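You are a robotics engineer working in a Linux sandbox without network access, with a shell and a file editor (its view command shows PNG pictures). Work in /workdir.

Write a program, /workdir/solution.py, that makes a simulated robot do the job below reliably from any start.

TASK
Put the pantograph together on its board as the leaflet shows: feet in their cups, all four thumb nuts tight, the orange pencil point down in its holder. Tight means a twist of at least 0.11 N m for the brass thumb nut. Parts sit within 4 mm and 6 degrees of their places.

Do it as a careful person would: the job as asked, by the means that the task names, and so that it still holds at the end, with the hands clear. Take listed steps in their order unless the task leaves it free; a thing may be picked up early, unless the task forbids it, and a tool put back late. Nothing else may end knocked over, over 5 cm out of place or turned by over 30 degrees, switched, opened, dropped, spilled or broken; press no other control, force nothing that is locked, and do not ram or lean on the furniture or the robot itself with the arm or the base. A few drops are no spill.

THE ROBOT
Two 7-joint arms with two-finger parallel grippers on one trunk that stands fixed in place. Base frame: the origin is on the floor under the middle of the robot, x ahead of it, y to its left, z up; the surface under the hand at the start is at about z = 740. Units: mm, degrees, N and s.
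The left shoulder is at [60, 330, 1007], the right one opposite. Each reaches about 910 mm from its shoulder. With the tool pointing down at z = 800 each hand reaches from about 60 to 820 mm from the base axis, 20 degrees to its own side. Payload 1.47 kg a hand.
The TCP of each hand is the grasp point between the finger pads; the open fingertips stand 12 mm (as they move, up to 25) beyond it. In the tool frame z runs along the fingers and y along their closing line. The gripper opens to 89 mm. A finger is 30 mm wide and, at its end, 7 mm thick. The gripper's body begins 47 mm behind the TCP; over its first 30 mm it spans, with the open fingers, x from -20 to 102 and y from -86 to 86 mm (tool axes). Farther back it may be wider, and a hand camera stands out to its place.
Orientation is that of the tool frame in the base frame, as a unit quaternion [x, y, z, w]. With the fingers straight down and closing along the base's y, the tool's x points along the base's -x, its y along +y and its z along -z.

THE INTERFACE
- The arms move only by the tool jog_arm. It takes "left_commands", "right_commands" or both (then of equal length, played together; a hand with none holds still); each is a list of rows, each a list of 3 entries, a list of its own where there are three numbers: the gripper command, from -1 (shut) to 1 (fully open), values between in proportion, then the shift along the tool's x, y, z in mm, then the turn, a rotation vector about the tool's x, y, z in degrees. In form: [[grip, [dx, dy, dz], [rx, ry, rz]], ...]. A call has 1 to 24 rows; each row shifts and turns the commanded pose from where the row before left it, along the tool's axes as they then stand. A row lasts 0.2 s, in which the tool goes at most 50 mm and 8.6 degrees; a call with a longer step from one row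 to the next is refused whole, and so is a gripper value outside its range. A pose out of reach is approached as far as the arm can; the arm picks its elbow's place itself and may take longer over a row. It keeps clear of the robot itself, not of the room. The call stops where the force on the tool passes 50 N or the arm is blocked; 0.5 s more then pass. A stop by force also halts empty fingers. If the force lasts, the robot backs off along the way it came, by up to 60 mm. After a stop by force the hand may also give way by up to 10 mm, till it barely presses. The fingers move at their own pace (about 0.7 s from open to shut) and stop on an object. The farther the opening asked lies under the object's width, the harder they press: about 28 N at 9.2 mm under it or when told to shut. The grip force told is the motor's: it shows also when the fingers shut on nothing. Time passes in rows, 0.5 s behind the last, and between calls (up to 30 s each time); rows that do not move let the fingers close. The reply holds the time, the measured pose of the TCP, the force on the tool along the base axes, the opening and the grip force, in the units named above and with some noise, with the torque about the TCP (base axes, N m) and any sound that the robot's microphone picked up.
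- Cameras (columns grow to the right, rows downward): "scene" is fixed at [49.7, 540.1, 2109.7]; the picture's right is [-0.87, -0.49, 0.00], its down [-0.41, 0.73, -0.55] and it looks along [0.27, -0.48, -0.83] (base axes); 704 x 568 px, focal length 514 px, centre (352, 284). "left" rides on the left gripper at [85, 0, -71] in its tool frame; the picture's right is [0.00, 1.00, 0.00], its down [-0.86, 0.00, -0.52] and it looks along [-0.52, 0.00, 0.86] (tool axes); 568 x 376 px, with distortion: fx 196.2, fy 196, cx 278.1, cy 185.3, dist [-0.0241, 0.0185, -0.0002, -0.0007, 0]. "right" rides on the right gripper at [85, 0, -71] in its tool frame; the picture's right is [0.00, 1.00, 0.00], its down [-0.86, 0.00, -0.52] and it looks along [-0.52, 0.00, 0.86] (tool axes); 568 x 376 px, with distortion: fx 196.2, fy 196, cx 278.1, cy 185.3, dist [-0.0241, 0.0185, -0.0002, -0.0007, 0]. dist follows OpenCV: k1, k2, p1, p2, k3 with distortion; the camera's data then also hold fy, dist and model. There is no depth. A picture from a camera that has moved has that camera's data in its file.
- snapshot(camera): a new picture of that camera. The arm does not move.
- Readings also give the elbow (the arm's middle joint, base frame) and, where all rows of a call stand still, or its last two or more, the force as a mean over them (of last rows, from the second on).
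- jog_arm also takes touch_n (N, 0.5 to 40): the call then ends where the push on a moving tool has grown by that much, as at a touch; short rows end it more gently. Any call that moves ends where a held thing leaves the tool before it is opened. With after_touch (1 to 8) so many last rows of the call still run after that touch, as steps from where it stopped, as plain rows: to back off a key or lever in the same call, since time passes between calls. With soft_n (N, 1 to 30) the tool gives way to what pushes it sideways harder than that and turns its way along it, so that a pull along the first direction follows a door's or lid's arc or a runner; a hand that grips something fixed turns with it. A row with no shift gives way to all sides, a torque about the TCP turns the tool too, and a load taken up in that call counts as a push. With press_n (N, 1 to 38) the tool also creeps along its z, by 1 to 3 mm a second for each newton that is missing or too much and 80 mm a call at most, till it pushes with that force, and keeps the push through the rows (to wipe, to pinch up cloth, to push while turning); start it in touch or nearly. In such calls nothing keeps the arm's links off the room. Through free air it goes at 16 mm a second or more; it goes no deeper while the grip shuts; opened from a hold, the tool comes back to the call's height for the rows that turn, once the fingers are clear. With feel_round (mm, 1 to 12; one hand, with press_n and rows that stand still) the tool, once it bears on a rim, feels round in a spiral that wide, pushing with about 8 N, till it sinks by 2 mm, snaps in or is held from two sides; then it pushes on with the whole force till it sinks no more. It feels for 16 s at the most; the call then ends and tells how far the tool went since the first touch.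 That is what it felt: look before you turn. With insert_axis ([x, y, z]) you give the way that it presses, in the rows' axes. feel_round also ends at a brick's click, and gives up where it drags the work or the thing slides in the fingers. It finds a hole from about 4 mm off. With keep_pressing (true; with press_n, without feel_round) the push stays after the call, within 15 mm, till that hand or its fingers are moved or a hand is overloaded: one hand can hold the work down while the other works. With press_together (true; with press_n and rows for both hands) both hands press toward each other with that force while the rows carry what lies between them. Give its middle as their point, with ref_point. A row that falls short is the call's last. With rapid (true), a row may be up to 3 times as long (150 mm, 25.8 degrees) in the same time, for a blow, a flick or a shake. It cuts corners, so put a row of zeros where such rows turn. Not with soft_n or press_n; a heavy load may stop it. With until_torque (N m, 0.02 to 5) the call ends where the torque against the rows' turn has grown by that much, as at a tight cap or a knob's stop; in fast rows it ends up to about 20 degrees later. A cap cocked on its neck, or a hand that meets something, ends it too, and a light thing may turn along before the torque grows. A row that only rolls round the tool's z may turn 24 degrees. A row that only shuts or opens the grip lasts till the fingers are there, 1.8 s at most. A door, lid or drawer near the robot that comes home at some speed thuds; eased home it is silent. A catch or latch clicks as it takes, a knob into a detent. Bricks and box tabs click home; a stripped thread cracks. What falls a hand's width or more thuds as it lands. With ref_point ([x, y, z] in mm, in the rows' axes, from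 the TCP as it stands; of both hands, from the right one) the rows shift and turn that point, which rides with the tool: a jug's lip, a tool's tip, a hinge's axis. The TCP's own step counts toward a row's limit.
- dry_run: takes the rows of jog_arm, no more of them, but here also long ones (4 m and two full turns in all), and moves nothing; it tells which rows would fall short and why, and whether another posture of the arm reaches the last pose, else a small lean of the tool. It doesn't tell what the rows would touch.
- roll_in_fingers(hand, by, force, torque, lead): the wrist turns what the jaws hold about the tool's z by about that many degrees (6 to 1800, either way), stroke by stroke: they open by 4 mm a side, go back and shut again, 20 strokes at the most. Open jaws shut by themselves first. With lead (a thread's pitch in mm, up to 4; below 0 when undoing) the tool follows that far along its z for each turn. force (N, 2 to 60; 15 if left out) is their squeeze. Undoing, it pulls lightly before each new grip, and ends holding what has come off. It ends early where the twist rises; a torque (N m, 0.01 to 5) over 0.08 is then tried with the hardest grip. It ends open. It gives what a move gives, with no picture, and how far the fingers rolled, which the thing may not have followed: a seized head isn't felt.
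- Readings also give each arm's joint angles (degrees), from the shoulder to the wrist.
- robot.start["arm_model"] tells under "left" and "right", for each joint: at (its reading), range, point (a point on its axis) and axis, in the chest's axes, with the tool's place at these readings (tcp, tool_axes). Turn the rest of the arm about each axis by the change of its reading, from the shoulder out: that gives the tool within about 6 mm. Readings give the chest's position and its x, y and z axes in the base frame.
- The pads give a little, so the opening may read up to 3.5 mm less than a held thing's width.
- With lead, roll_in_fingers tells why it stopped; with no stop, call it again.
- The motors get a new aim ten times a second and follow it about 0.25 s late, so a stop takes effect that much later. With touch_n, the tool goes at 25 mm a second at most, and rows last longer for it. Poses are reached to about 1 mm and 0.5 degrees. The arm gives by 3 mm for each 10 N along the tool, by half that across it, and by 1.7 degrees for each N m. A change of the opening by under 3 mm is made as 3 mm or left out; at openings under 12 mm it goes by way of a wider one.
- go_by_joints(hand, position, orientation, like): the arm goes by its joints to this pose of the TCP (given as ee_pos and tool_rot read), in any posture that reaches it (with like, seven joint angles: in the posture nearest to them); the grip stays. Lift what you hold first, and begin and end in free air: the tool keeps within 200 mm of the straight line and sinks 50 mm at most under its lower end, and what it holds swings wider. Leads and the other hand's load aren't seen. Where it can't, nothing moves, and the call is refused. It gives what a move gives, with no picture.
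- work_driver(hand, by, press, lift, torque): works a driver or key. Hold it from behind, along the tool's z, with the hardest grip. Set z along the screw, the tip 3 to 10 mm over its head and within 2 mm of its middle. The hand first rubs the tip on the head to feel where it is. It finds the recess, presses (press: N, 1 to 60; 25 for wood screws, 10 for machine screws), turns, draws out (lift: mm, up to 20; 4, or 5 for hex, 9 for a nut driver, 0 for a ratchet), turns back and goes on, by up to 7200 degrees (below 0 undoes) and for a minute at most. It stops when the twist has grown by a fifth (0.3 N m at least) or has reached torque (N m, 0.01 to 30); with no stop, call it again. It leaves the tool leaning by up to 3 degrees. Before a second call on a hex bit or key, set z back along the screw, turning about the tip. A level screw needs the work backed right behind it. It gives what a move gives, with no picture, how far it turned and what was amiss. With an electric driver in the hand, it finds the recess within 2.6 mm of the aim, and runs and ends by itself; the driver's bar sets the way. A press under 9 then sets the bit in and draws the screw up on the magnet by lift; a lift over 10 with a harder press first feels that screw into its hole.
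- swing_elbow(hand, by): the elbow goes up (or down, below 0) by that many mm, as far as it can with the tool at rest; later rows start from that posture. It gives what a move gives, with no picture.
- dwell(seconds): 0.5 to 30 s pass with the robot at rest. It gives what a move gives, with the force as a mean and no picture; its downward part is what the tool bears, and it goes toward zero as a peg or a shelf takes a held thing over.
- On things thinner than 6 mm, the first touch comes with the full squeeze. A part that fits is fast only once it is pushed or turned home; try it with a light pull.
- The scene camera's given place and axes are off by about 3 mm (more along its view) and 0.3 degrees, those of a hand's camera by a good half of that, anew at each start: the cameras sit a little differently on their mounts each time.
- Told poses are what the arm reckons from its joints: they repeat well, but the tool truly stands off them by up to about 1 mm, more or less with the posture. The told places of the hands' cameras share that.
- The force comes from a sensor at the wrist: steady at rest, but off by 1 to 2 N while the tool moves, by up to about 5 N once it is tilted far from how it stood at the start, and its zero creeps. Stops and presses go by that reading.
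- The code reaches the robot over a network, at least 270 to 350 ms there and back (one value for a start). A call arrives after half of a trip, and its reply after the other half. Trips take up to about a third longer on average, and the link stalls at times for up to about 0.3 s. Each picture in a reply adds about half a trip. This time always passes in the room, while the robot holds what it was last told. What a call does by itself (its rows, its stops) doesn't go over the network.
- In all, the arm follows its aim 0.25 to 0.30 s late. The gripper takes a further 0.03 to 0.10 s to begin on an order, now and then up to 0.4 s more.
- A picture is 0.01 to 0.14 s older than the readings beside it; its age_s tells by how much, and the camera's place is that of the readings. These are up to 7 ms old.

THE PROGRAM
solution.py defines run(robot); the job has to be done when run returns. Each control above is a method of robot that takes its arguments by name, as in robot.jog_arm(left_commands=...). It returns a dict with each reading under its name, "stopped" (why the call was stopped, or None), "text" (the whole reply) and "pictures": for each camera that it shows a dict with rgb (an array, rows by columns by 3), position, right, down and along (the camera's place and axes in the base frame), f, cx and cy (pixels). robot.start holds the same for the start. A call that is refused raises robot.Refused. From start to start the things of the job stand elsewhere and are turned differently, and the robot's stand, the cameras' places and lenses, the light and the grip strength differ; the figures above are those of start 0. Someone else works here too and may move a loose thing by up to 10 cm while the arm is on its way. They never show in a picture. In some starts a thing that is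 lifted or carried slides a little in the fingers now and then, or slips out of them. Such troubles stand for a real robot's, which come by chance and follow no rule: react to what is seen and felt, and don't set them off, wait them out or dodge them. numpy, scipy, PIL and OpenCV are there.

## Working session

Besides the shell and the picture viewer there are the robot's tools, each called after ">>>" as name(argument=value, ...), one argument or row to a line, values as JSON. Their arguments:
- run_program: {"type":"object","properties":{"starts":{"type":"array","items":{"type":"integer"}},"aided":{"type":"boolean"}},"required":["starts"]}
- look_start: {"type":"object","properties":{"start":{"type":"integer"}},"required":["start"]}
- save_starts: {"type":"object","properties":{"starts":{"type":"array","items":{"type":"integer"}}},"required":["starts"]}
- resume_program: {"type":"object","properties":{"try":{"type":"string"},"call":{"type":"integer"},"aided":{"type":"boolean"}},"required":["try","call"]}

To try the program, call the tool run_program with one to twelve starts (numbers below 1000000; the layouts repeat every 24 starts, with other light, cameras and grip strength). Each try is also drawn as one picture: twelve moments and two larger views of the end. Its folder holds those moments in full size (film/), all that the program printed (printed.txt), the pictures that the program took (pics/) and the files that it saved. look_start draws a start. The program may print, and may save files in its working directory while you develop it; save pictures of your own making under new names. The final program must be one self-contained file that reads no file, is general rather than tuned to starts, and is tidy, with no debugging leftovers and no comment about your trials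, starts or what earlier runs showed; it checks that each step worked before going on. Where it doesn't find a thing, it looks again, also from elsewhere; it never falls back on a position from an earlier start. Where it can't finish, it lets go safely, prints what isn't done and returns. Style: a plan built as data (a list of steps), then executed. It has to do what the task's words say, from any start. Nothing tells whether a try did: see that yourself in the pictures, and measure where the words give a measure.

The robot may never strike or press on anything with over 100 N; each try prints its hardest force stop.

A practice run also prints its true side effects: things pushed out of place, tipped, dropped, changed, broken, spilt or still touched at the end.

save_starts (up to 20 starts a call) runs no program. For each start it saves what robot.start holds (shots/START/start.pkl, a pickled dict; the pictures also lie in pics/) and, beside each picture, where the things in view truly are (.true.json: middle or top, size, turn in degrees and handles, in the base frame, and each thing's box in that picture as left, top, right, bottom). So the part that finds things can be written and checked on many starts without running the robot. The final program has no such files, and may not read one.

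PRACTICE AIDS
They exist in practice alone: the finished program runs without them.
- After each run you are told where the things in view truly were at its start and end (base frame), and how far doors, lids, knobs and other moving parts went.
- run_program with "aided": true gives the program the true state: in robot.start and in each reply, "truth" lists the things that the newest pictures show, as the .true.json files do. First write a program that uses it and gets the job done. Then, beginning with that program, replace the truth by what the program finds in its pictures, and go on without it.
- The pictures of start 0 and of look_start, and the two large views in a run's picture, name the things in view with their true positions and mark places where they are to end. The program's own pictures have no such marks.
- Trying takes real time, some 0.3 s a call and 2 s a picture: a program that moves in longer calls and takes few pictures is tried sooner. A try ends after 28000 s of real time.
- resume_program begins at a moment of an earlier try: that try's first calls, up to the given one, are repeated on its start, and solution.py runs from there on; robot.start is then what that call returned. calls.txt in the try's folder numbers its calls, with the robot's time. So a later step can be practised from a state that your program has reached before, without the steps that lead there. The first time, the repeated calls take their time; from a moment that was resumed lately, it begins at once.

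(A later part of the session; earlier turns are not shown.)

```bash
cd /workdir; python3 -c "
import json,pickle
for s in range(24):
    d=pickle.load(open(f'shots/{s}/start.pkl','rb'))
    print('== start',s,d['left_ee_pos'],d['left_tool_rot'],d['right_ee_pos'],d['right_tool_rot'],d['chest position'],d['pictures']['scene']['position'])
    T={}
    for c in ['scene','left','right']:
        for t in json.load(open(f'shots/{s}/pics/000_{c}.true.json'))['things']:
            T[(t['name'],tuple(t['centre']))]=t
    for t in T.values():
        print('  ',t['name'][:14].ljust(14),t['centre'],t['yaw'],t['tilt'],t['foot_top_z'], t['size'] if 'board' in t['name'] else '')
"; python3 -c "
import cv2,scipy,numpy,PIL;print(cv2.__version__,scipy.__version__,numpy.__version__)
import importlib
for m in ['matplotlib','torch','sklearn','skimage','mujoco','numba']:
    print(m, importlib.util.find_spec(m) is not None)"
```

```text
== start 0 [371.7, 120.9, 1078.3] [0.001, 1.0, 0.0, 0.0] [595.5, -260.8, 985.6] [0.0, 1.0, 0.0, 0.0] [-0.0, 0.0, 1007.0] [  49.7  540.1 2109.7]
   pantograph boa [738.0, 100.0, 760.0] -91.0 0 [740.0, 781.0] [380.0, 250.0, 41.0]
   red pantograph [696.0, 461.0, 768.0] 4.0 0 [749.0, 787.0] 
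   green pantogra [617.0, 381.0, 764.0] 33.0 5 [739.0, 789.0] 
   blue pantograp [735.0, -150.0, 770.0] 0.0 0 [750.0, 790.0] 
   yellow pantogr [735.0, -210.0, 773.0] 0.0 0 [770.0, 776.0] 
   jumbo pencil   [701.0, 522.0, 801.0] -86.0 1 [749.0, 854.0] 
   brass thumb nu [647.0, -332.0, 748.0] -113.0 0 [740.0, 756.0] 
   brass thumb nu [693.0, -251.0, 757.0] 158.0 0 [749.0, 765.0] 
   brass thumb nu [601.0, -195.0, 757.0] 61.0 0 [749.0, 765.0] 
   brass thumb nu [850.0, -215.0, 757.0] -167.0 0 [749.0, 765.0] 
   upper bar boar [735.0, -210.0, 755.0] -90.0 0 [740.0, 770.0] [180.0, 280.0, 30.0]
== start 1 [440.3, 142.4, 1048.8] [0.001, 1.0, 0.0, 0.0] [471.0, -283.5, 1003.7] [0.001, 1.0, 0.001, 0.0] [-0.1, 0.0, 1006.9] [ -837.3 -1575.1  1330.1]
   pantograph boa [658.0, 76.0, 760.0] 87.0 0 [740.0, 781.0] [380.0, 250.0, 41.0]
   red pantograph [668.0, 425.0, 768.0] -10.0 0 [749.0, 787.0] 
   green pantogra [619.0, 354.0, 768.0] -7.0 0 [749.0, 787.0] 
   blue pantograp [627.0, -192.0, 770.0] -11.0 0 [749.0, 791.0] 
   yellow pantogr [696.0, -252.0, 773.0] -3.0 0 [770.0, 776.0] 
   jumbo pencil   [688.0, 483.0, 801.0] -100.0 1 [749.0, 854.0] 
   brass thumb nu [819.0, -375.0, 748.0] 16.0 0 [740.0, 756.0] 
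   brass thumb nu [593.0, -346.0, 752.0] 5.0 90 [735.0, 769.0] 
   brass thumb nu [778.0, -267.0, 757.0] 25.0 0 [749.0, 765.0] 
   brass thumb nu [773.0, -343.0, 757.0] -10.0 0 [749.0, 765.0] 
   upper bar boar [696.0, -252.0, 755.0] -93.0 0 [740.0, 770.0] [180.0, 280.0, 30.0]
== start 2 [382.5, 84.3, 1071.4] [0.0, 1.0, 0.0, 0.001] [395.1, -241.0, 1065.9] [0.001, 1.0, 0.0, 0.0] [-0.1, 0.1, 1007.0] [ -92.2  429.  2132.2]
   pantograph boa [715.0, 45.0, 760.0] -95.0 0 [740.0, 781.0] [380.0, 250.0, 41.0]
   red pantograph [683.0, 423.0, 768.0] -14.0 0 [749.0, 787.0] 
   green pantogra [596.0, 367.0, 768.0] -33.0 0 [749.0, 787.0] 
   blue pantograp [678.0, -209.0, 770.0] 1.0 0 [750.0, 790.0] 
   yellow pantogr [679.0, -269.0, 773.0] 1.0 0 [770.0, 776.0] 
   jumbo pencil   [707.0, 480.0, 801.0] -104.0 1 [749.0, 854.0] 
   brass thumb nu [699.0, -301.0, 757.0] -160.0 0 [749.0, 765.0] 
   brass thumb nu [618.0, -338.0, 757.0] 15.0 0 [749.0, 765.0] 
   brass thumb nu [546.0, -299.0, 757.0] -67.0 0 [749.0, 765.0] 
   brass thumb nu [736.0, -347.0, 757.0] -165.0 0 [749.0, 765.0] 
   upper bar boar [679.0, -269.0, 755.0] -89.0 0 [740.0, 770.0] [180.0, 280.0, 30.0]
== start 3 [438.7, 147.1, 1065.8] [0.001, 1.0, 0.0, 0.0] [404.2, -224.8, 1052.9] [0.0, 1.0, 0.0, 0.001] [0.2, 0.1, 1007.0] [ -338.4 -1749.5  1796.7]
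   pantograph boa [726.0, 65.0, 760.0] -91.0 0 [740.0, 781.0] [380.0, 250.0, 41.0]
   red pantograph [699.0, 375.0, 768.0] 2.0 0 [749.0, 787.0] 
   green pantogra [701.0, 315.0, 768.0] 2.0 0 [749.0, 787.0] 
   blue pantograp [816.0, -200.0, 767.0] 2.0 3 [740.0, 794.0] 
   yellow pantogr [685.0, -260.0, 773.0] 0.0 0 [770.0, 776.0] 
   jumbo pencil   [706.0, 436.0, 801.0] -88.0 1 [749.0, 854.0] 
   brass thumb nu [571.0, -362.0, 752.0] 0.0 90 [737.0, 767.0] 
   brass thumb nu [623.0, -374.0, 748.0] -174.0 0 [740.0, 756.0] 
   brass thumb nu [546.0, -256.0, 757.0] 83.0 0 [749.0, 765.0] 
   brass thumb nu [670.0, -361.0, 752.0] -1.0 90 [735.0, 769.0] 
   upper bar boar [685.0, -260.0, 755.0] -90.0 0 [740.0, 770.0] [180.0, 280.0, 30.0]
== start 4 [384.4, 74.5, 1055.4] [0.001, 1.0, 0.0, 0.0] [563.9, -338.1, 1009.0] [0.0, 1.0, -0.001, 0.0] [0.1, -0.0, 1007.0] [ -84.5  293.8 2196.9]
   pantograph boa [694.0, 7.0, 760.0] -92.0 0 [740.0, 781.0] [380.0, 250.0, 41.0]
   red pantograph [604.0, 392.0, 768.0] 2.0 0 [749.0, 787.0] 
   green pantogra [662.0, 237.0, 759.0] 8.0 0 [740.0, 778.0] 
   blue pantograp [692.0, -243.0, 770.0] 2.0 0 [750.0, 790.0] 
   yellow pantogr [650.0, -299.0, 773.0] 0.0 0 [770.0, 776.0] 
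   jumbo pencil   [676.0, 430.0, 801.0] -91.0 1 [749.0, 854.0] 
   brass thumb nu [547.0, -336.0, 757.0] -64.0 0 [749.0, 765.0] 
   brass thumb nu [799.0, -316.0, 750.0] 158.0 19 [737.0, 762.0] 
   brass thumb nu [551.0, -408.0, 748.0] -97.0 0 [740.0, 756.0] 
   brass thumb nu [651.0, -321.0, 757.0] 92.0 0 [749.0, 765.0] 
   upper bar boar [650.0, -299.0, 755.0] -90.0 0 [740.0, 770.0] [180.0, 280.0, 30.0]
== start 5 [446.1, 124.1, 989.3] [0.001, 1.0, 0.0, 0.0] [415.1, -205.2, 1015.4] [0.0, 1.0, 0.0, 0.001] [-0.1, -0.0, 1007.1] [ 241.8  471.8 2192.5]
   pantograph boa [717.0, 89.0, 760.0] -88.0 0 [740.0, 781.0] [380.0, 250.0, 41.0]
   red pantograph [727.0, 450.0, 768.0] 0.0 0 [749.0, 787.0] 
   green pantogra [708.0, 365.0, 764.0] 169.0 5 [739.0, 789.0] 
   blue pantograp [735.0, -150.0, 770.0] 0.0 0 [750.0, 790.0] 
   yellow pantogr [735.0, -210.0, 773.0] 0.0 0 [770.0, 776.0] 
   jumbo pencil   [737.0, 511.0, 801.0] -90.0 1 [749.0, 854.0] 
   brass thumb nu [596.0, -335.0, 748.0] -21.0 0 [740.0, 756.0] 
   brass thumb nu [713.0, -313.0, 752.0] 175.0 90 [735.0, 769.0] 
   brass thumb nu [617.0, -212.0, 757.0] -164.0 0 [749.0, 765.0] 
   brass thumb nu [883.0, -244.0, 752.0] -117.0 57 [733.0, 770.0] 
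   upper bar boar [735.0, -210.0, 755.0] -90.0 0 [740.0, 770.0] [180.0, 280.0, 30.0]
== start 6 [444.4, 128.9, 1032.3] [0.0, 1.0, 0.0, 0.0] [348.0, -608.5, 1024.9] [0.0, 1.0, 0.0, 0.0] [-0.1, -0.3, 1007.0] [  80.3  420.9 2201.5]
   pantograph boa [702.0, 126.0, 760.0] -92.0 0 [740.0, 781.0] [380.0, 250.0, 41.0]
   red pantograph [725.0, 449.0, 768.0] -2.0 0 [749.0, 787.0] 
   green pantogra [723.0, 389.0, 768.0] -2.0 0 [749.0, 787.0] 
   blue pantograp [683.0, -118.0, 752.0] -1.0 104 [736.0, 768.0] 
   yellow pantogr [737.0, -225.0, 773.0] -3.0 0 [770.0, 776.0] 
   jumbo pencil   [736.0, 509.0, 801.0] -92.0 1 [749.0, 854.0] 
   brass thumb nu [676.0, -197.0, 757.0] 63.0 0 [749.0, 765.0] 
   brass thumb nu [687.0, -263.0, 757.0] -76.0 0 [749.0, 765.0] 
   brass thumb nu [639.0, -299.0, 757.0] -13.0 0 [749.0, 765.0] 
   brass thumb nu [843.0, -205.0, 757.0] -113.0 0 [749.0, 765.0] 
== start 7 [435.1, 158.7, 1067.0] [0.0, 1.0, 0.0, 0.0] [568.5, -303.3, 997.3] [0.0, 1.0, 0.0, 0.001] [0.0, -0.1, 1007.1] [-647.8  512.3 2264.8]
   pantograph boa [664.0, 119.0, 760.0] -87.0 0 [740.0, 781.0] [380.0, 250.0, 41.0]
   red pantograph [722.0, 460.0, 768.0] -6.0 0 [749.0, 787.0] 
   green pantogra [775.0, 398.0, 768.0] -172.0 0 [749.0, 787.0] 
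   blue pantograp [533.0, -214.0, 751.0] -88.0 5 [720.0, 782.0] 
   yellow pantogr [706.0, -198.0, 773.0] 1.0 0 [770.0, 776.0] 
   jumbo pencil   [738.0, 520.0, 801.0] -96.0 1 [749.0, 854.0] 
   brass thumb nu [822.0, -333.0, 748.0] -21.0 0 [740.0, 756.0] 
   brass thumb nu [769.0, -334.0, 748.0] 178.0 0 [740.0, 756.0] 
   brass thumb nu [602.0, -216.0, 757.0] -28.0 0 [749.0, 765.0] 
   brass thumb nu [678.0, -314.0, 748.0] -102.0 0 [740.0, 756.0] 
   upper bar boar [706.0, -198.0, 755.0] -89.0 0 [740.0, 770.0] [180.0, 280.0, 30.0]
== start 8 [374.1, 115.9, 1070.6] [0.0, 1.0, 0.0, 0.0] [546.6, -339.9, 1036.5] [0.0, 1.0, 0.0, 0.001] [0.1, 0.1, 1007.0] [ -21.5    1.6 1507.6]
   pantograph boa [707.0, 47.0, 760.0] -88.0 0 [740.0, 781.0] [380.0, 250.0, 41.0]
   red pantograph [700.0, 388.0, 768.0] 1.0 0 [749.0, 787.0] 
   green pantogra [766.0, 276.0, 759.0] 175.0 0 [740.0, 778.0] 
   blue pantograp [671.0, -198.0, 770.0] 1.0 0 [750.0, 790.0] 
   yellow pantogr [672.0, -258.0, 773.0] 1.0 0 [770.0, 776.0] 
   jumbo pencil   [708.0, 449.0, 801.0] -89.0 1 [749.0, 854.0] 
   brass thumb nu [827.0, -382.0, 748.0] -175.0 0 [740.0, 756.0] 
   brass thumb nu [628.0, -358.0, 750.0] 51.0 18 [737.0, 763.0] 
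   brass thumb nu [586.0, -256.0, 757.0] -43.0 0 [749.0, 765.0] 
   brass thumb nu [583.0, -305.0, 757.0] -141.0 0 [749.0, 765.0] 
   upper bar boar [672.0, -258.0, 755.0] -89.0 0 [740.0, 770.0] [180.0, 280.0, 30.0]
== start 9 [495.5, 198.5, 994.5] [0.001, 1.0, 0.0, 0.0] [339.3, -616.9, 1019.1] [0.0, 1.0, 0.0, 0.0] [0.1, -0.2, 1007.0] [ -73.8  299.6 2220.7]
   pantograph boa [684.0, 125.0, 760.0] -174.0 0 [740.0, 781.0] [380.0, 250.0, 41.0]
   red pantograph [682.0, 406.0, 768.0] -14.0 0 [749.0, 787.0] 
   green pantogra [668.0, 348.0, 768.0] -14.0 0 [749.0, 787.0] 
   blue pantograp [556.0, -226.0, 754.0] 81.0 3 [727.0, 781.0] 
   yellow pantogr [685.0, -245.0, 773.0] -9.0 0 [770.0, 776.0] 
   jumbo pencil   [706.0, 463.0, 801.0] -104.0 1 [749.0, 854.0] 
   brass thumb nu [755.0, -241.0, 757.0] -150.0 0 [749.0, 765.0] 
   brass thumb nu [606.0, -317.0, 757.0] -156.0 0 [749.0, 765.0] 
   brass thumb nu [763.0, -319.0, 757.0] -84.0 0 [749.0, 765.0] 
   brass thumb nu [810.0, -301.0, 757.0] -69.0 0 [749.0, 765.0] 
   lower bar boar [682.0, 406.0, 765.0] -104.0 0 [740.0, 791.0] [180.0, 280.0, 51.0]
== start 10 [423.5, 186.8, 1066.1] [0.0, 1.0, 0.001, -0.001] [328.4, -627.1, 1038.7] [0.001, 1.0, -0.001, 0.0] [0.0, 0.1, 1006.8] [ 158.2  568.1 2077.8]
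   pantograph boa [712.0, 61.0, 760.0] -93.0 0 [740.0, 781.0] [380.0, 250.0, 41.0]
   red pantograph [654.0, 419.0, 768.0] -9.0 0 [749.0, 787.0] 
   green pantogra [570.0, 358.0, 764.0] 155.0 5 [740.0, 788.0] 
   blue pantograp [685.0, -200.0, 770.0] 0.0 0 [750.0, 790.0] 
   yellow pantogr [685.0, -260.0, 773.0] 0.0 0 [770.0, 776.0] 
   jumbo pencil   [696.0, 480.0, 801.0] -96.0 1 [749.0, 854.0] 
   brass thumb nu [775.0, -320.0, 757.0] 153.0 0 [749.0, 765.0] 
   brass thumb nu [594.0, -277.0, 757.0] 89.0 0 [749.0, 765.0] 
   brass thumb nu [551.0, -244.0, 757.0] -162.0 0 [749.0, 765.0] 
   brass thumb nu [667.0, -378.0, 748.0] 98.0 0 [740.0, 756.0] 
== start 11 [448.5, 115.9, 983.9] [0.0, 1.0, 0.0, 0.0] [386.6, -254.6, 1058.0] [0.001, 1.0, 0.0, 0.0] [0.0, 0.0, 1007.0] [ -191.7 -1854.9  1837.8]
   pantograph boa [682.0, 3.0, 760.0] 4.0 0 [740.0, 781.0] [380.0, 250.0, 41.0]
   red pantograph [707.0, 366.0, 768.0] -8.0 0 [749.0, 787.0] 
   green pantogra [702.0, 295.0, 768.0] 174.0 0 [749.0, 787.0] 
   blue pantograp [671.0, -211.0, 756.0] 179.0 7 [720.0, 791.0] 
   yellow pantogr [678.0, -310.0, 773.0] -6.0 0 [770.0, 776.0] 
   jumbo pencil   [725.0, 425.0, 801.0] -98.0 1 [749.0, 854.0] 
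   brass thumb nu [630.0, -268.0, 757.0] -18.0 0 [749.0, 765.0] 
   brass thumb nu [802.0, -395.0, 757.0] -119.0 0 [749.0, 765.0] 
   brass thumb nu [657.0, -370.0, 757.0] 99.0 0 [749.0, 765.0] 
   brass thumb nu [793.0, -345.0, 757.0] 82.0 0 [749.0, 765.0] 
   upper bar boar [678.0, -310.0, 755.0] -96.0 0 [740.0, 770.0] [180.0, 280.0, 30.0]
   lower bar boar [707.0, 366.0, 765.0] -98.0 0 [740.0, 791.0] [180.0, 280.0, 51.0]
== start 12 [437.2, 151.7, 1049.0] [0.0, 1.0, 0.0, 0.0] [486.0, -339.3, 999.3] [0.0, 1.0, 0.0, 0.0] [0.1, 0.2, 1007.0] [ -671.2 -1694.6  1457.6]
   pantograph boa [685.0, 53.0, 760.0] -90.0 0 [740.0, 781.0] [380.0, 250.0, 41.0]
   red pantograph [651.0, 359.0, 768.0] 4.0 0 [749.0, 787.0] 
   green pantogra [660.0, 297.0, 768.0] 175.0 0 [749.0, 787.0] 
   blue pantograp [685.0, -200.0, 770.0] 0.0 0 [750.0, 790.0] 
   yellow pantogr [685.0, -260.0, 773.0] 0.0 0 [770.0, 776.0] 
   jumbo pencil   [655.0, 421.0, 801.0] -86.0 1 [749.0, 854.0] 
   brass thumb nu [812.0, -384.0, 748.0] 154.0 0 [740.0, 756.0] 
   brass thumb nu [554.0, -337.0, 757.0] 74.0 0 [749.0, 765.0] 
   brass thumb nu [760.0, -289.0, 757.0] 72.0 0 [749.0, 765.0] 
   brass thumb nu [806.0, -294.0, 757.0] 165.0 0 [749.0, 765.0] 
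   upper bar boar [685.0, -260.0, 755.0] -90.0 0 [740.0, 770.0] [180.0, 280.0, 30.0]
   lower bar boar [651.0, 359.0, 765.0] -86.0 0 [740.0, 791.0] [180.0, 280.0, 51.0]
== start 13 [453.7, 90.2, 1048.6] [0.001, 1.0, 0.0, 0.0] [470.7, -434.1, 1063.0] [0.0, 1.0, 0.0, 0.0] [-0.0, -0.1, 1007.0] [-299.7   84.4 2209.4]
   pantograph boa [695.0, -43.0, 760.0] -94.0 0 [740.0, 781.0] [380.0, 250.0, 41.0]
   red pantograph [711.0, 321.0, 768.0] 14.0 0 [749.0, 787.0] 
   green pantogra [725.0, 263.0, 768.0] 14.0 0 [749.0, 787.0] 
   blue pantograp [682.0, -296.0, 770.0] 1.0 0 [750.0, 790.0] 
   yellow pantogr [683.0, -356.0, 773.0] 1.0 0 [770.0, 776.0] 
   jumbo pencil   [706.0, 382.0, 801.0] -76.0 1 [749.0, 854.0] 
   brass thumb nu [607.0, -445.0, 757.0] -25.0 0 [749.0, 765.0] 
   brass thumb nu [778.0, -393.0, 757.0] -157.0 0 [749.0, 765.0] 
   brass thumb nu [600.0, -394.0, 757.0] -54.0 0 [749.0, 765.0] 
   brass thumb nu [834.0, -413.0, 752.0] -92.0 90 [735.0, 769.0] 
   upper bar boar [683.0, -356.0, 755.0] -89.0 0 [740.0, 770.0] [180.0, 280.0, 30.0]
== start 14 [452.7, 96.4, 982.3] [0.0, 1.0, 0.0, 0.0] [469.0, -330.4, 1008.7] [0.001, 1.0, 0.0, 0.0] [0.2, 0.1, 1007.1] [ -414.2 -1763.9  1709.8]
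   pantograph boa [641.0, 59.0, 760.0] -93.0 0 [740.0, 781.0] [380.0, 250.0, 41.0]
   red pantograph [708.0, 393.0, 768.0] -13.0 0 [749.0, 787.0] 
   green pantogra [692.0, 307.0, 764.0] 160.0 5 [739.0, 789.0] 
   blue pantograp [745.0, -166.0, 751.0] -3.0 5 [720.0, 782.0] 
   yellow pantogr [704.0, -282.0, 773.0] -5.0 0 [770.0, 776.0] 
   jumbo pencil   [731.0, 450.0, 801.0] -103.0 1 [749.0, 854.0] 
   brass thumb nu [577.0, -345.0, 757.0] -161.0 0 [749.0, 765.0] 
   brass thumb nu [745.0, -343.0, 757.0] -168.0 0 [749.0, 765.0] 
   brass thumb nu [568.0, -262.0, 757.0] 151.0 0 [749.0, 765.0] 
   brass thumb nu [799.0, -296.0, 757.0] 27.0 0 [749.0, 765.0] 
   upper bar boar [704.0, -282.0, 755.0] -95.0 0 [740.0, 770.0] [180.0, 280.0, 30.0]
== start 15 [381.6, 87.2, 1064.2] [0.001, 1.0, 0.0, 0.001] [541.5, -239.8, 993.7] [0.001, 1.0, 0.0, 0.0] [0.1, -0.0, 1007.0] [  61.9  509.4 2092.7]
   pantograph boa [658.0, 63.0, 760.0] -82.0 0 [740.0, 781.0] [380.0, 250.0, 41.0]
   red pantograph [763.0, 400.0, 769.0] 3.0 5 [740.0, 798.0] 
   green pantogra [700.0, 338.0, 768.0] 4.0 0 [749.0, 787.0] 
   blue pantograp [692.0, -188.0, 770.0] 0.0 0 [750.0, 790.0] 
   yellow pantogr [692.0, -248.0, 773.0] 0.0 0 [770.0, 776.0] 
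   jumbo pencil   [701.0, 459.0, 801.0] -86.0 1 [749.0, 854.0] 
   brass thumb nu [645.0, -376.0, 748.0] 15.0 0 [740.0, 756.0] 
   brass thumb nu [552.0, -382.0, 748.0] -50.0 0 [740.0, 756.0] 
   brass thumb nu [566.0, -266.0, 757.0] -24.0 0 [749.0, 765.0] 
   brass thumb nu [748.0, -374.0, 748.0] 35.0 0 [740.0, 756.0] 
   upper bar boar [692.0, -248.0, 755.0] -90.0 0 [740.0, 770.0] [180.0, 280.0, 30.0]
== start 16 [437.5, 150.2, 1064.5] [0.001, 1.0, -0.001, 0.0] [407.2, -219.2, 1043.4] [0.001, 1.0, 0.0, 0.0] [-0.2, -0.0, 1007.0] [ 259.4  442.3 2208.2]
   pantograph boa [714.0, 118.0, 760.0] -94.0 0 [740.0, 781.0] [380.0, 250.0, 41.0]
   red pantograph [694.0, 440.0, 768.0] 3.0 0 [749.0, 787.0] 
   green pantogra [697.0, 380.0, 768.0] 3.0 0 [749.0, 787.0] 
   blue pantograp [704.0, -137.0, 770.0] 12.0 0 [749.0, 791.0] 
   yellow pantogr [735.0, -210.0, 773.0] 0.0 0 [770.0, 776.0] 
   jumbo pencil   [701.0, 501.0, 801.0] -87.0 1 [749.0, 854.0] 
   brass thumb nu [706.0, -328.0, 748.0] -87.0 0 [740.0, 756.0] 
   brass thumb nu [608.0, -223.0, 757.0] 71.0 0 [749.0, 765.0] 
   brass thumb nu [661.0, -234.0, 757.0] 174.0 0 [749.0, 765.0] 
   brass thumb nu [844.0, -329.0, 748.0] -83.0 0 [740.0, 756.0] 
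   upper bar boar [735.0, -210.0, 755.0] -90.0 0 [740.0, 770.0] [180.0, 280.0, 30.0]
== start 17 [476.2, 123.5, 1040.4] [0.001, 1.0, 0.0, 0.0] [516.5, -316.5, 979.7] [-0.001, 1.0, -0.002, 0.001] [-0.2, 0.1, 1007.0] [-936.6  434.8 1962.8]
   pantograph boa [656.0, 10.0, 760.0] -91.0 0 [740.0, 781.0] [380.0, 250.0, 41.0]
   red pantograph [683.0, 364.0, 768.0] 3.0 0 [749.0, 787.0] 
   green pantogra [687.0, 304.0, 768.0] 3.0 0 [749.0, 787.0] 
   blue pantograp [691.0, -244.0, 770.0] -2.0 0 [750.0, 790.0] 
   yellow pantogr [689.0, -304.0, 773.0] -2.0 0 [770.0, 776.0] 
   jumbo pencil   [690.0, 425.0, 801.0] -87.0 1 [749.0, 854.0] 
   brass thumb nu [630.0, -432.0, 748.0] -34.0 0 [740.0, 756.0] 
   brass thumb nu [825.0, -394.0, 757.0] 154.0 0 [749.0, 765.0] 
   brass thumb nu [559.0, -412.0, 748.0] -51.0 0 [740.0, 756.0] 
   brass thumb nu [740.0, -379.0, 757.0] -37.0 0 [749.0, 765.0] 
   upper bar boar [689.0, -304.0, 755.0] -92.0 0 [740.0, 770.0] [180.0, 280.0, 30.0]
   lower bar boar [683.0, 364.0, 765.0] -87.0 0 [740.0, 791.0] [180.0, 280.0, 51.0]
== start 18 [442.9, 135.2, 1035.0] [-0.001, 1.0, -0.001, 0.0] [320.1, -634.6, 1038.8] [0.0, 1.0, -0.001, 0.0] [0.0, -0.0, 1007.0] [ 337.7  484.9 2102.5]
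   pantograph boa [677.0, 79.0, 760.0] 1.0 0 [740.0, 781.0] [380.0, 250.0, 41.0]
   red pantograph [648.0, 353.0, 768.0] -6.0 0 [749.0, 787.0] 
   green pantogra [685.0, 288.0, 768.0] -20.0 0 [749.0, 787.0] 
   blue pantograp [685.0, -200.0, 770.0] 0.0 0 [750.0, 790.0] 
   yellow pantogr [685.0, -260.0, 773.0] 0.0 0 [770.0, 776.0] 
   jumbo pencil   [664.0, 412.0, 801.0] -96.0 1 [749.0, 854.0] 
   brass thumb nu [747.0, -320.0, 757.0] -4.0 0 [749.0, 765.0] 
   brass thumb nu [600.0, -358.0, 752.0] 92.0 52 [737.0, 766.0] 
   brass thumb nu [796.0, -381.0, 748.0] -19.0 180 [740.0, 756.0] 
   brass thumb nu [658.0, -379.0, 748.0] 134.0 0 [740.0, 756.0] 
   lower bar boar [648.0, 353.0, 765.0] -96.0 0 [740.0, 791.0] [180.0, 280.0, 51.0]
== start 19 [448.5, 114.2, 1056.4] [0.0, 1.0, 0.0, 0.0] [445.5, -333.8, 1012.2] [0.003, 1.0, 0.0, 0.001] [-0.1, -0.1, 1007.3] [ -233.7 -1849.4  1812.2]
   pantograph boa [686.0, -32.0, 760.0] 176.0 0 [740.0, 781.0] [380.0, 250.0, 41.0]
   red pantograph [711.0, 353.0, 768.0] 5.0 0 [749.0, 787.0] 
   green pantogra [689.0, 247.0, 764.0] 157.0 5 [739.0, 789.0] 
   blue pantograp [685.0, -250.0, 770.0] 0.0 0 [750.0, 790.0] 
   yellow pantogr [685.0, -310.0, 773.0] 0.0 0 [770.0, 776.0] 
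   jumbo pencil   [715.0, 414.0, 801.0] -85.0 1 [749.0, 854.0] 
   brass thumb nu [822.0, -424.0, 748.0] 75.0 0 [740.0, 756.0] 
   brass thumb nu [724.0, -387.0, 757.0] 146.0 0 [749.0, 765.0] 
   brass thumb nu [589.0, -339.0, 757.0] 88.0 0 [749.0, 765.0] 
   brass thumb nu [535.0, -364.0, 752.0] 90.0 90 [735.0, 769.0] 
   upper bar boar [685.0, -310.0, 755.0] -90.0 0 [740.0, 770.0] [180.0, 280.0, 30.0]
== start 20 [447.4, 117.3, 1055.0] [0.0, 1.0, -0.001, 0.0] [511.5, -230.1, 984.3] [0.0, 1.0, 0.0, 0.001] [0.0, 0.0, 1007.0] [ -307.1 -1749.3  1823.6]
   pantograph boa [701.0, 50.0, 760.0] -87.0 0 [740.0, 781.0] [380.0, 250.0, 41.0]
   red pantograph [683.0, 404.0, 768.0] -22.0 0 [749.0, 787.0] 
   green pantogra [589.0, 369.0, 768.0] 2.0 0 [749.0, 787.0] 
   blue pantograp [751.0, -196.0, 771.0] 10.0 5 [740.0, 802.0] 
   yellow pantogr [685.0, -260.0, 773.0] 0.0 0 [770.0, 776.0] 
   jumbo pencil   [714.0, 456.0, 801.0] -112.0 1 [749.0, 854.0] 
   brass thumb nu [550.0, -281.0, 757.0] 49.0 0 [749.0, 765.0] 
   brass thumb nu [614.0, -331.0, 757.0] -156.0 0 [749.0, 765.0] 
   brass thumb nu [671.0, -346.0, 757.0] -35.0 0 [749.0, 765.0] 
   brass thumb nu [815.0, -364.0, 748.0] -55.0 0 [740.0, 756.0] 
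   upper bar boar [685.0, -260.0, 755.0] -90.0 0 [740.0, 770.0] [180.0, 280.0, 30.0]
== start 21 [390.2, 35.3, 1089.2] [0.0, 1.0, 0.0, 0.0] [269.4, -671.2, 978.9] [0.002, 1.0, 0.001, 0.0] [-0.0, 0.1, 1007.1] [ -217.9 -1859.8  1868.4]
   pantograph boa [684.0, -100.0, 760.0] 0.0 0 [740.0, 781.0] [380.0, 250.0, 41.0]
   red pantograph [693.0, 266.0, 768.0] -11.0 0 [749.0, 787.0] 
   green pantogra [699.0, 188.0, 764.0] -162.0 5 [740.0, 788.0] 
   blue pantograp [693.0, -290.0, 770.0] -3.0 0 [750.0, 790.0] 
   yellow pantogr [690.0, -350.0, 773.0] -3.0 0 [770.0, 776.0] 
   brass thumb nu [746.0, -465.0, 748.0] -59.0 0 [740.0, 756.0] 
   brass thumb nu [632.0, -464.0, 748.0] -19.0 0 [740.0, 756.0] 
   brass thumb nu [790.0, -354.0, 757.0] -158.0 0 [749.0, 765.0] 
   brass thumb nu [604.0, -353.0, 757.0] 28.0 0 [749.0, 765.0] 
== start 22 [492.6, 205.9, 991.4] [0.001, 1.0, 0.0, 0.0] [391.7, -245.5, 1068.8] [0.0, 1.0, 0.0, 0.0] [0.1, 0.1, 1006.9] [  132.  -1811.1  1968.1]
   pantograph boa [674.0, 63.0, 760.0] -84.0 0 [740.0, 781.0] [380.0, 250.0, 41.0]
   red pantograph [669.0, 402.0, 768.0] 8.0 0 [749.0, 787.0] 
   green pantogra [678.0, 345.0, 768.0] -162.0 0 [749.0, 787.0] 
   blue pantograp [665.0, -203.0, 770.0] 6.0 0 [750.0, 790.0] 
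   yellow pantogr [672.0, -263.0, 773.0] 6.0 0 [770.0, 776.0] 
   jumbo pencil   [669.0, 464.0, 801.0] -82.0 1 [749.0, 854.0] 
   brass thumb nu [554.0, -342.0, 757.0] -161.0 0 [749.0, 765.0] 
   brass thumb nu [652.0, -364.0, 752.0] -155.0 55 [734.0, 770.0] 
   brass thumb nu [819.0, -245.0, 751.0] -136.0 50 [734.0, 769.0] 
   brass thumb nu [764.0, -261.0, 757.0] 152.0 0 [749.0, 765.0] 
   lower bar boar [669.0, 402.0, 765.0] -82.0 0 [740.0, 791.0] [180.0, 280.0, 51.0]
   upper bar boar [672.0, -263.0, 755.0] -84.0 0 [740.0, 770.0] [180.0, 280.0, 30.0]
== start 23 [445.2, 127.0, 1019.6] [0.001, 1.0, 0.001, -0.001] [341.8, -614.6, 1018.9] [0.001, 1.0, 0.0, 0.0] [-0.0, -0.1, 1007.1] [   56.5 -1678.8  2052.5]
   pantograph boa [650.0, 96.0, 760.0] -90.0 0 [740.0, 781.0] [380.0, 250.0, 41.0]
   red pantograph [650.0, 461.0, 768.0] -5.0 0 [749.0, 787.0] 
   green pantogra [645.0, 402.0, 768.0] -5.0 0 [749.0, 787.0] 
   blue pantograp [670.0, -143.0, 770.0] -1.0 0 [750.0, 790.0] 
   yellow pantogr [669.0, -203.0, 773.0] -1.0 0 [770.0, 776.0] 
   jumbo pencil   [665.0, 521.0, 801.0] -95.0 1 [749.0, 854.0] 
   brass thumb nu [690.0, -320.0, 748.0] -178.0 0 [740.0, 756.0] 
   brass thumb nu [755.0, -334.0, 748.0] -161.0 0 [740.0, 756.0] 
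   brass thumb nu [625.0, -230.0, 757.0] -16.0 0 [749.0, 765.0] 
   brass thumb nu [793.0, -211.0, 757.0] 66.0 0 [749.0, 765.0] 
4.12.0 1.16.1 2.3.5
matplotlib False
torch False
sklearn False
skimage False
mujoco True
numba False
```

```bash
cd /workdir; mkdir -p v; python3 -c "
from PIL import Image
for k in range(2):
    M=Image.new('RGB',(704*3,568*2))
    for i in range(6):
        M.paste(Image.open(f'shots/{k*6+i}/pics/000_scene.png'),(704*(i%3),568*(i//3)))
    M.save(f'v/scenes{k}.png')
"
```

```text
(no output)
```

View /workdir/v/scenes0.png

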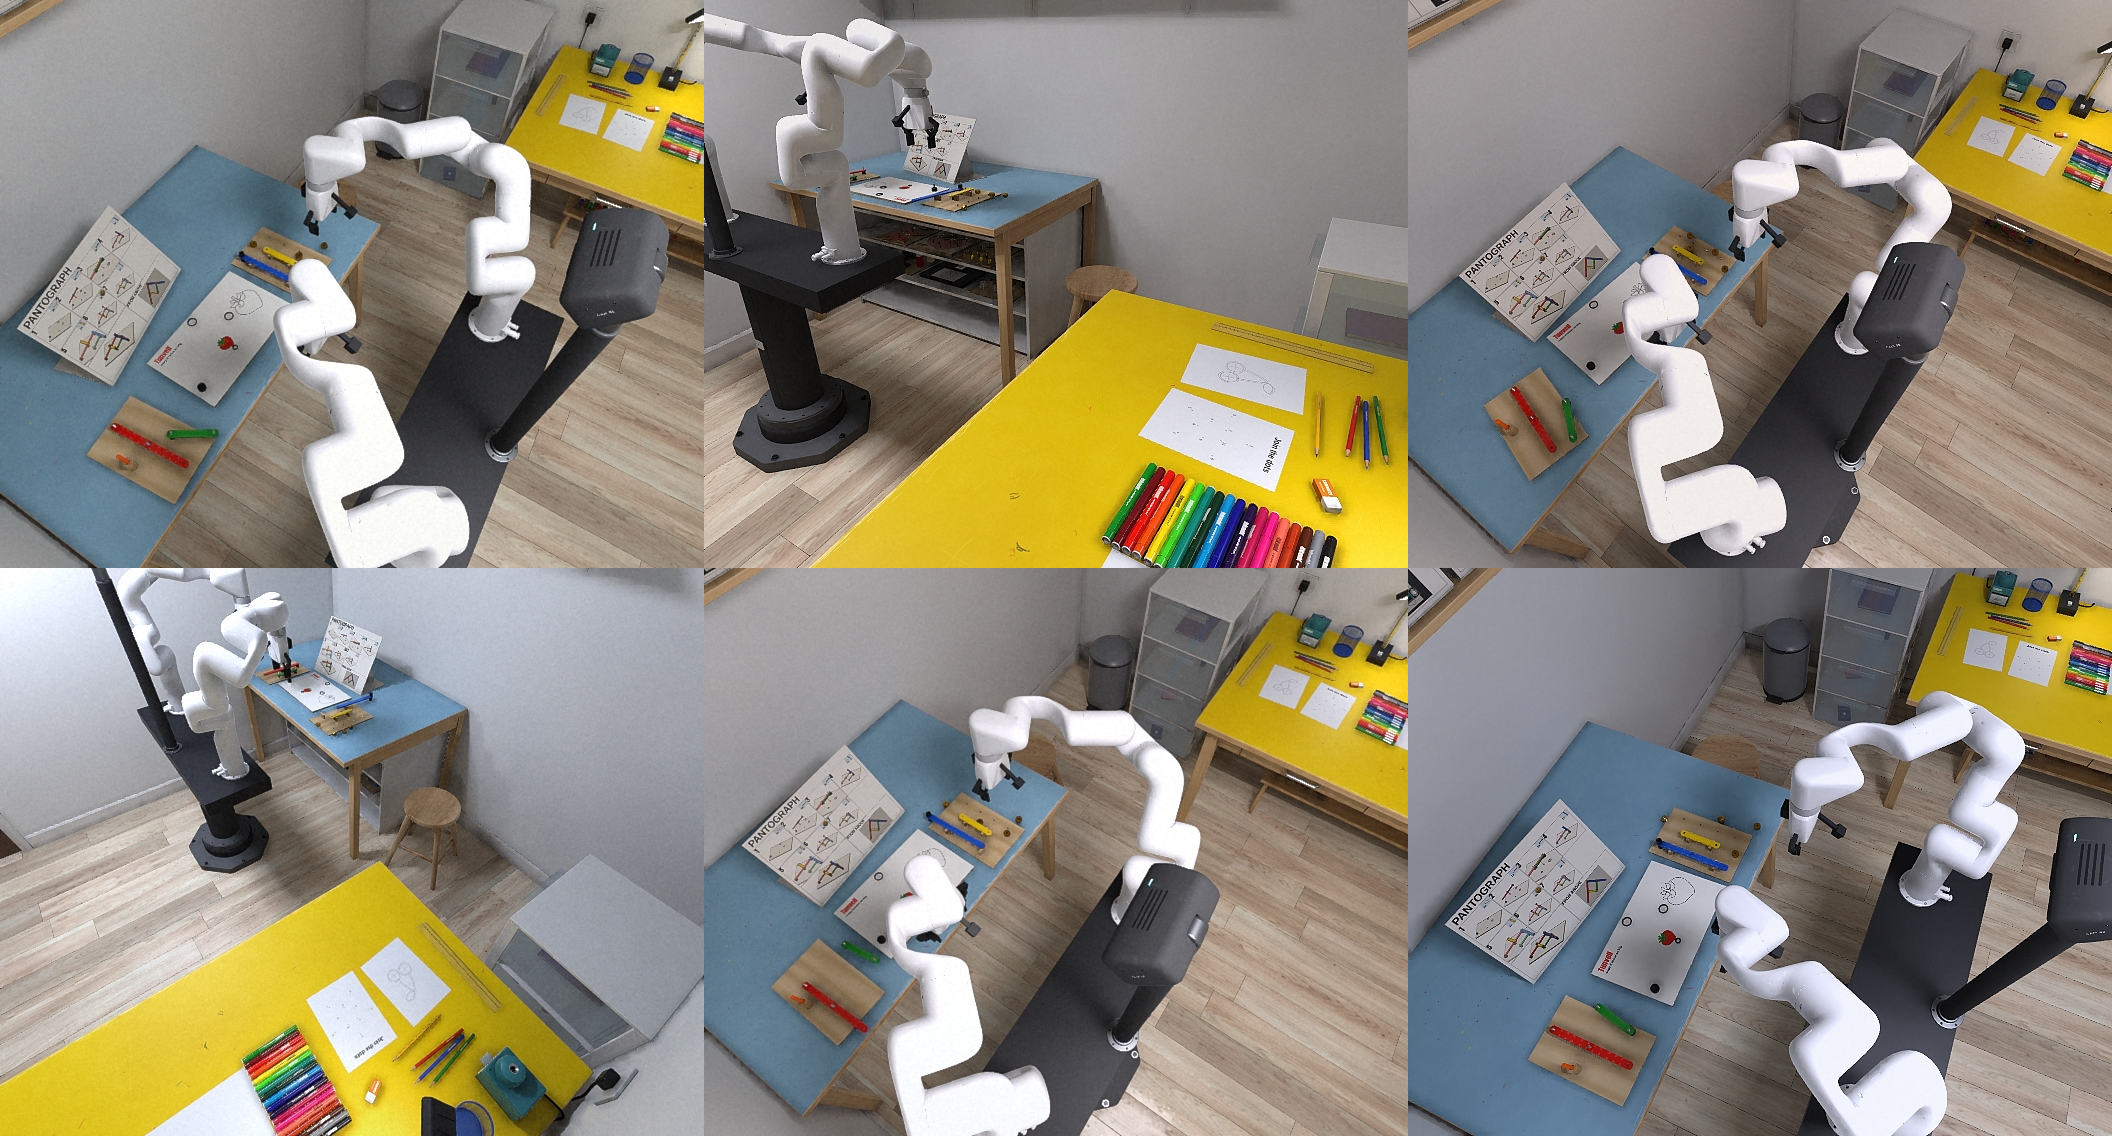

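```bash
cd /workdir; cat > geo.py <<'EOF'
import numpy as np, json, cv2, pickle
from scipy.spatial.transform import Rotation as Rot
def loadcam(p):
    c=json.load(open(p.replace('.png','.json'))); c={k:(np.array(v) if isinstance(v,list) else v) for k,v in c.items()}
    c['rgb']=cv2.imread(p)[:,:,::-1].copy(); return c
def KD(c):
    K=np.array([[c['f'],0,c['cx']],[0,c.get('fy',c['f']),c['cy']],[0,0,1.]]); D=np.array(c.get('dist',np.zeros(5)),float); return K,D
def ray(c,uv):
    K,D=KD(c); n=cv2.undistortPoints(np.array(uv,float).reshape(-1,1,2),K,D).reshape(-1,2)
    return n[:,:1]*c['right']+n[:,1:]*c['down']+c['along']
def onz(c,uv,z):
    d=ray(c,uv); return c['position']+d*((z-c['position'][2])/d[:,2:3])
def proj(c,P):
    K,D=KD(c); P=np.array(P,float).reshape(-1,3)-c['position']; Q=P@np.array([c['right'],c['down'],c['along']]).T
    return cv2.projectPoints(Q,np.zeros(3),np.zeros(3),K,D)[0].reshape(-1,2)
def tri(obs):
    A=np.zeros((3,3));b=np.zeros(3)
    for c,uv in obs:
        d=ray(c,uv)[0];d/=np.linalg.norm(d);M=np.eye(3)-np.outer(d,d);A+=M;b+=M@c['position']
    return np.linalg.solve(A,b)
def rect(c,o,ex,ey,w,h,s):
    u,v=np.meshgrid(np.arange(int(w*s))/s,np.arange(int(h*s))/s)
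    P=np.array(o)+u[...,None]*np.array(ex)+v[...,None]*np.array(ey)
    uv=proj(c,P).reshape(u.shape+(2,)).astype(np.float32)
    return cv2.remap(c['rgb'],uv[...,0],uv[...,1],cv2.INTER_CUBIC)
def save(p,im): cv2.imwrite(p,im[:,:,::-1] if im.ndim==3 else im)
EOF
python3 -c "
from geo import *
c=loadcam('shots/0/pics/000_scene.png')
print(onz(c,[(180,268),(112,385)],742))
for z in [900,950,1000,1050]: print(z,onz(c,[(108,207),(16,342)],z))
print(onz(c,[(197,146),(381,223),(175,533),(0,480)],740))
"
```

```text
[[1013.18347892  -30.09376644  742.        ]
 [ 916.98836186  379.94655502  742.        ]]
900 [[1250.87005025  -36.45438285  900.        ]
 [1122.11620147  432.707402    900.        ]]
950 [[1201.22261492  -12.62391319  950.        ]
 [1077.79049255  437.14621319  950.        ]]
1000 [[1151.5751796    11.20655646 1000.        ]
 [1033.46478364  441.58502438 1000.        ]]
1050 [[1101.92774427   35.03702612 1050.        ]
 [ 989.13907473  446.02383558 1050.        ]]
[[1335.23209809 -516.84298435  740.        ]
 [ 531.69434849 -521.86345994  740.        ]
 [ 513.80207382  588.16075647  740.        ]
 [ 983.31926435  711.41466762  740.        ]]
```

```bash
cd /workdir; cat > xlib.py <<'EOF'
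import numpy as np, cv2, math
from scipy.spatial.transform import Rotation as Rot
CAM_OFF=np.array([85.,0,-71])
def down(yaw=0.,pitch=0.,roll=0.):
    return Rot.from_euler('z',yaw,degrees=True).as_matrix()@Rot.from_euler('y',-pitch,degrees=True).as_matrix()@Rot.from_euler('x',roll,degrees=True).as_matrix()@np.diag([-1.,1,-1])
class X:
    def __init__(s,robot):
        s.r=robot; s.last=robot.start; s.g={'left':1.,'right':1.}
    def pose(s,h):
        return np.array(s.last[h+'_ee_pos'],float),Rot.from_quat(s.last[h+'_tool_rot']).as_matrix()
    def rows(s,h,p,R,step=45,turn=8):
        p0,R0=s.pose(h); rv=Rot.from_matrix(R0.T@R).as_rotvec(degrees=True); d=np.array(p,float)-p0
        n=max(1,math.ceil(np.linalg.norm(d)/step),math.ceil(np.linalg.norm(rv)/turn)); out=[]
        for i in range(n):
            Ri=R0@Rot.from_rotvec(rv*i/n,degrees=True).as_matrix()
            out.append([s.g[h],(Ri.T@d/n).tolist(),(rv/n).tolist()])
        return out
    def jog(s,h,rows,**k):
        s.last=s.r.jog_arm(**{h+'_commands':rows},**k); return s.last
    def move(s,h,p,R=None,step=45,**k):
        if R is None: R=s.pose(h)[1]
        rows=s.rows(h,p,R,step)
        for i in range(0,len(rows),24):
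            s.jog(h,rows[i:i+24],**k)
            if s.last['stopped']: break
        p1,R1=s.pose(h)
        print('move',h,np.round(p,1),'err',np.round(p1-p,1),round(np.degrees(Rot.from_matrix(R.T@R1).magnitude()),2),'F',s.last[h+'_force'],'J',s.last[h+'_joint angles'],'t',s.last['clock'],s.last['stopped'] or '')
        return s.last
    def grip(s,h,w):
        s.g[h]=float(np.clip(w/89*2-1,-1,1)); s.jog(h,[[s.g[h],[0,0,0],[0,0,0]]])
        print('grip',h,w,s.last[h+'_grip_width'],s.last[h+'_gripper_force'],s.last[h+'_force']); return s.last[h+'_grip_width']
    def snap(s,h):
        r=s.r.snapshot(camera=h); s.snapr=r; return r['pictures'][h]
    def look(s,h,target,dist,yaw=0,pitch=-31.15):
        R=down(yaw,pitch); al=R@np.array([-0.517,0,0.856])
        s.move(h,np.array(target)-al*dist-R@CAM_OFF,R); return s.snap(h)
EOF
cat > e1.py <<'EOF'
def run(robot):
    x=X(robot)
    c=np.array([1030,200,870.]); ex=np.array([-0.228,0.974,0]); up=np.array([0.44,0.1,0.89])
    x.move('left',[600,200,1000],down(0))
    print(x.last['text']); print(x.last.keys(), x.last['pictures'].keys())
    x.look('left',c,300,13,34)
    print(x.snapr['text'])
    for a,b in [(130,70),(0,70),(-130,70),(-130,-50),(0,-50),(130,-50)]:
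        x.look('left',c+ex*a+up*b,165,13,34)
    x.move('left',[650,200,1000],down(0))
    x.look('left',[738,100,750],260,0,-15)
    x.look('left',[738,180,750],170,0,0)
    x.look('left',[738,20,750],170,0,0)
    x.move('left',[650,300,950],down(0))
    x.look('left',[690,440,760],230,0,-15)
    x.move('left',[550,400,1000],down(0))
    x.look('right',[735,-220,760],230,0,-15)
EOF
cat xlib.py e1.py > solution.py
```

```text
(no output)
```

>>> run_program(
  starts=[0],
  aided=true,
)

```text
start 0: the program ran to its end; ended at 39 s after 28 calls; force stops 0; side effects: none; picture: runs/003_start0/film.png
truly, at the start (base frame, mm): pantograph board middle [738.0, 100.0, 760.0], turned -91.0 degrees; red pantograph bar middle [696.0, 461.0, 768.0], turned 4.0 degrees; green pantograph bar middle [617.0, 381.0, 764.0], turned 33.0 degrees; blue pantograph bar middle [735.0, -150.0, 770.0], turned 0.0 degrees; yellow pantograph bar middle [735.0, -210.0, 773.0], turned 0.0 degrees; jumbo pencil middle [701.0, 522.0, 801.0], turned -86.0 degrees; brass thumb nut middle [647.0, -332.0, 748.0], turned -113.0 degrees; brass thumb nut middle [693.0, -251.0, 757.0], turned 158.0 degrees; brass thumb nut middle [601.0, -195.0, 757.0], turned 61.0 degrees; brass thumb nut middle [850.0, -215.0, 757.0], turned -167.0 degrees; upper bar board middle [735.0, -210.0, 755.0], turned -90.0 degrees
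truly, at the end (base frame, mm): pantograph board middle [738.0, 100.0, 760.0], turned -91.0 degrees; red pantograph bar middle [696.0, 461.0, 768.0], turned 4.0 degrees; green pantograph bar middle [617.0, 381.0, 764.0], turned 33.0 degrees; blue pantograph bar middle [735.0, -150.0, 770.0], turned 0.0 degrees; yellow pantograph bar middle [735.0, -210.0, 773.0], turned 0.0 degrees; jumbo pencil middle [701.0, 522.0, 801.0], turned -86.0 degrees; brass thumb nut middle [647.0, -332.0, 748.0], turned -113.0 degrees; brass thumb nut middle [693.0, -251.0, 757.0], turned 158.0 degrees; brass thumb nut middle [601.0, -195.0, 757.0], turned 61.0 degrees; brass thumb nut middle [850.0, -215.0, 757.0], turned -167.0 degrees; upper bar board middle [735.0, -210.0, 755.0], turned -90.0 degrees; lower bar board middle [696.0, 461.0, 765.0], turned -86.0 degrees
0.0], [0.0, 0.0, 1.0]]
dict_keys(['stopped', 'text', 'clock', 'left_ee_pos', 'left_tool_rot', 'left_force', 'left_ft_torque', 'left_grip_width', 'left_gripper_force', 'left_joint angles', 'left_elbow', 'right_ee_pos', 'right_tool_rot', 'right_force', 'right_ft_torque', 'right_grip_width', 'right_gripper_force', 'right_joint angles', 'right_elbow', "left joints allow a turn about the tool's z of", 'chest position', 'chest axes', 'truth', 'pictures']) dict_keys([])
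move left [872.1 163.6 984.8] err [-11.4   1.9   0.9] 1.04 F [-0.3, -0.2, -0.5] J [20.7, 70.2, -34.3, 18.7, 18.3, 63.9, -154.2] t 5.3 
taken
move left [992.6 324.7 990.4] err [-129.7 -154.4   -5.8] 1.04 F [-0.3, -0.3, -0.1] J [21.2, 68.7, -33.7, 22.1, 17.8, 62.1, -155.0] t 7.8 
move left [1022.3  198.1  990.4] err [-159.3  -27.5   -5.9] 0.89 F [-0.3, -0.2, -0.1] J [21.2, 68.7, -33.7, 22.1, 17.8, 62.1, -154.9] t 9.3 
move left [1051.9   71.5  990.4] err [-188.6   99.1   -6.8] 1.04 F [-0.1, -0.2, 0.0] J [21.2, 68.7, -33.6, 22.2, 17.7, 62.0, -154.9] t 11.0 
move left [999.1  59.5 883.6] err [-135.5  110.7   99.7] 0.93 F [-0.1, 0.0, -0.1] J [20.7, 69.5, -33.4, 20.6, 17.6, 62.6, -154.6] t 12.6 
move left [969.5 186.1 883.6] err [-105.5  -15.3   97.2] 1.03 F [0.0, -0.3, -0.1] J [21.2, 68.8, -33.1, 22.5, 17.2, 61.5, -154.8] t 14.2 
move left [939.8 312.7 883.6] err [ -66.4 -120.6   83.2] 0.82 F [0.1, -0.2, -0.4] J [18.9, 70.4, -32.0, 21.8, 17.4, 59.8, -156.4] t 16.6 
move left [ 650  200 1000] err [ 0.6  0.  -2. ] 0.2 F [-0.1, -0.4, 0.0] J [31.6, 28.6, -26.7, 76.4, 12.7, 77.9, -174.9] t 20.1 
move left [729.5 100.  909.2] err [-36.6  45.6  40.8] 6.98 F [-0.5, 0.3, 0.5] J [19.7, 61.0, -18.3, 26.0, 17.6, 102.1, -168.3] t 21.8 
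move left [735.1 180.  824.5] err [-1.   0.5 -0. ] 0.54 F [-0.2, -0.1, -0.2] J [20.5, 55.9, -15.1, 57.5, 13.3, 68.4, -172.8] t 24.8 
move left [735.1  20.  824.5] err [-1.5 48.9  0.4] 0.32 F [-0.4, -0.2, -0.6] J [23.0, 76.7, -12.0, 18.6, 11.8, 84.9, -160.8] t 27.1 
move left [650 300 950] err [-0.7  1.   0.1] 0.0 F [-0.3, -0.2, -0.5] J [-2.0, 24.2, 6.0, 87.9, -2.6, 68.1, -175.5] t 30.3 
move left [689.8 440.  890.4] err [-0.8  1.8 -1. ] 0.29 F [-0.4, 1.0, 0.1] J [-26.1, 70.9, 68.1, 33.8, -60.1, 109.2, -174.4] t 32.6 
move left [ 550  400 1000] err [ 1.7 -1.5  1.8] 0.26 F [-0.1, 0.0, -0.2] J [-78.8, 51.7, 100.7, 102.5, -50.3, 90.6, -152.5] t 36.0 
move right [ 734.8 -220.   890.4] err [-31.1  -8.6  21.2] 3.18 F [0.5, -0.3, 0.7] J [-2.2, 69.4, 55.9, 24.1, -47.4, 107.4, -161.5] t 38.0
```

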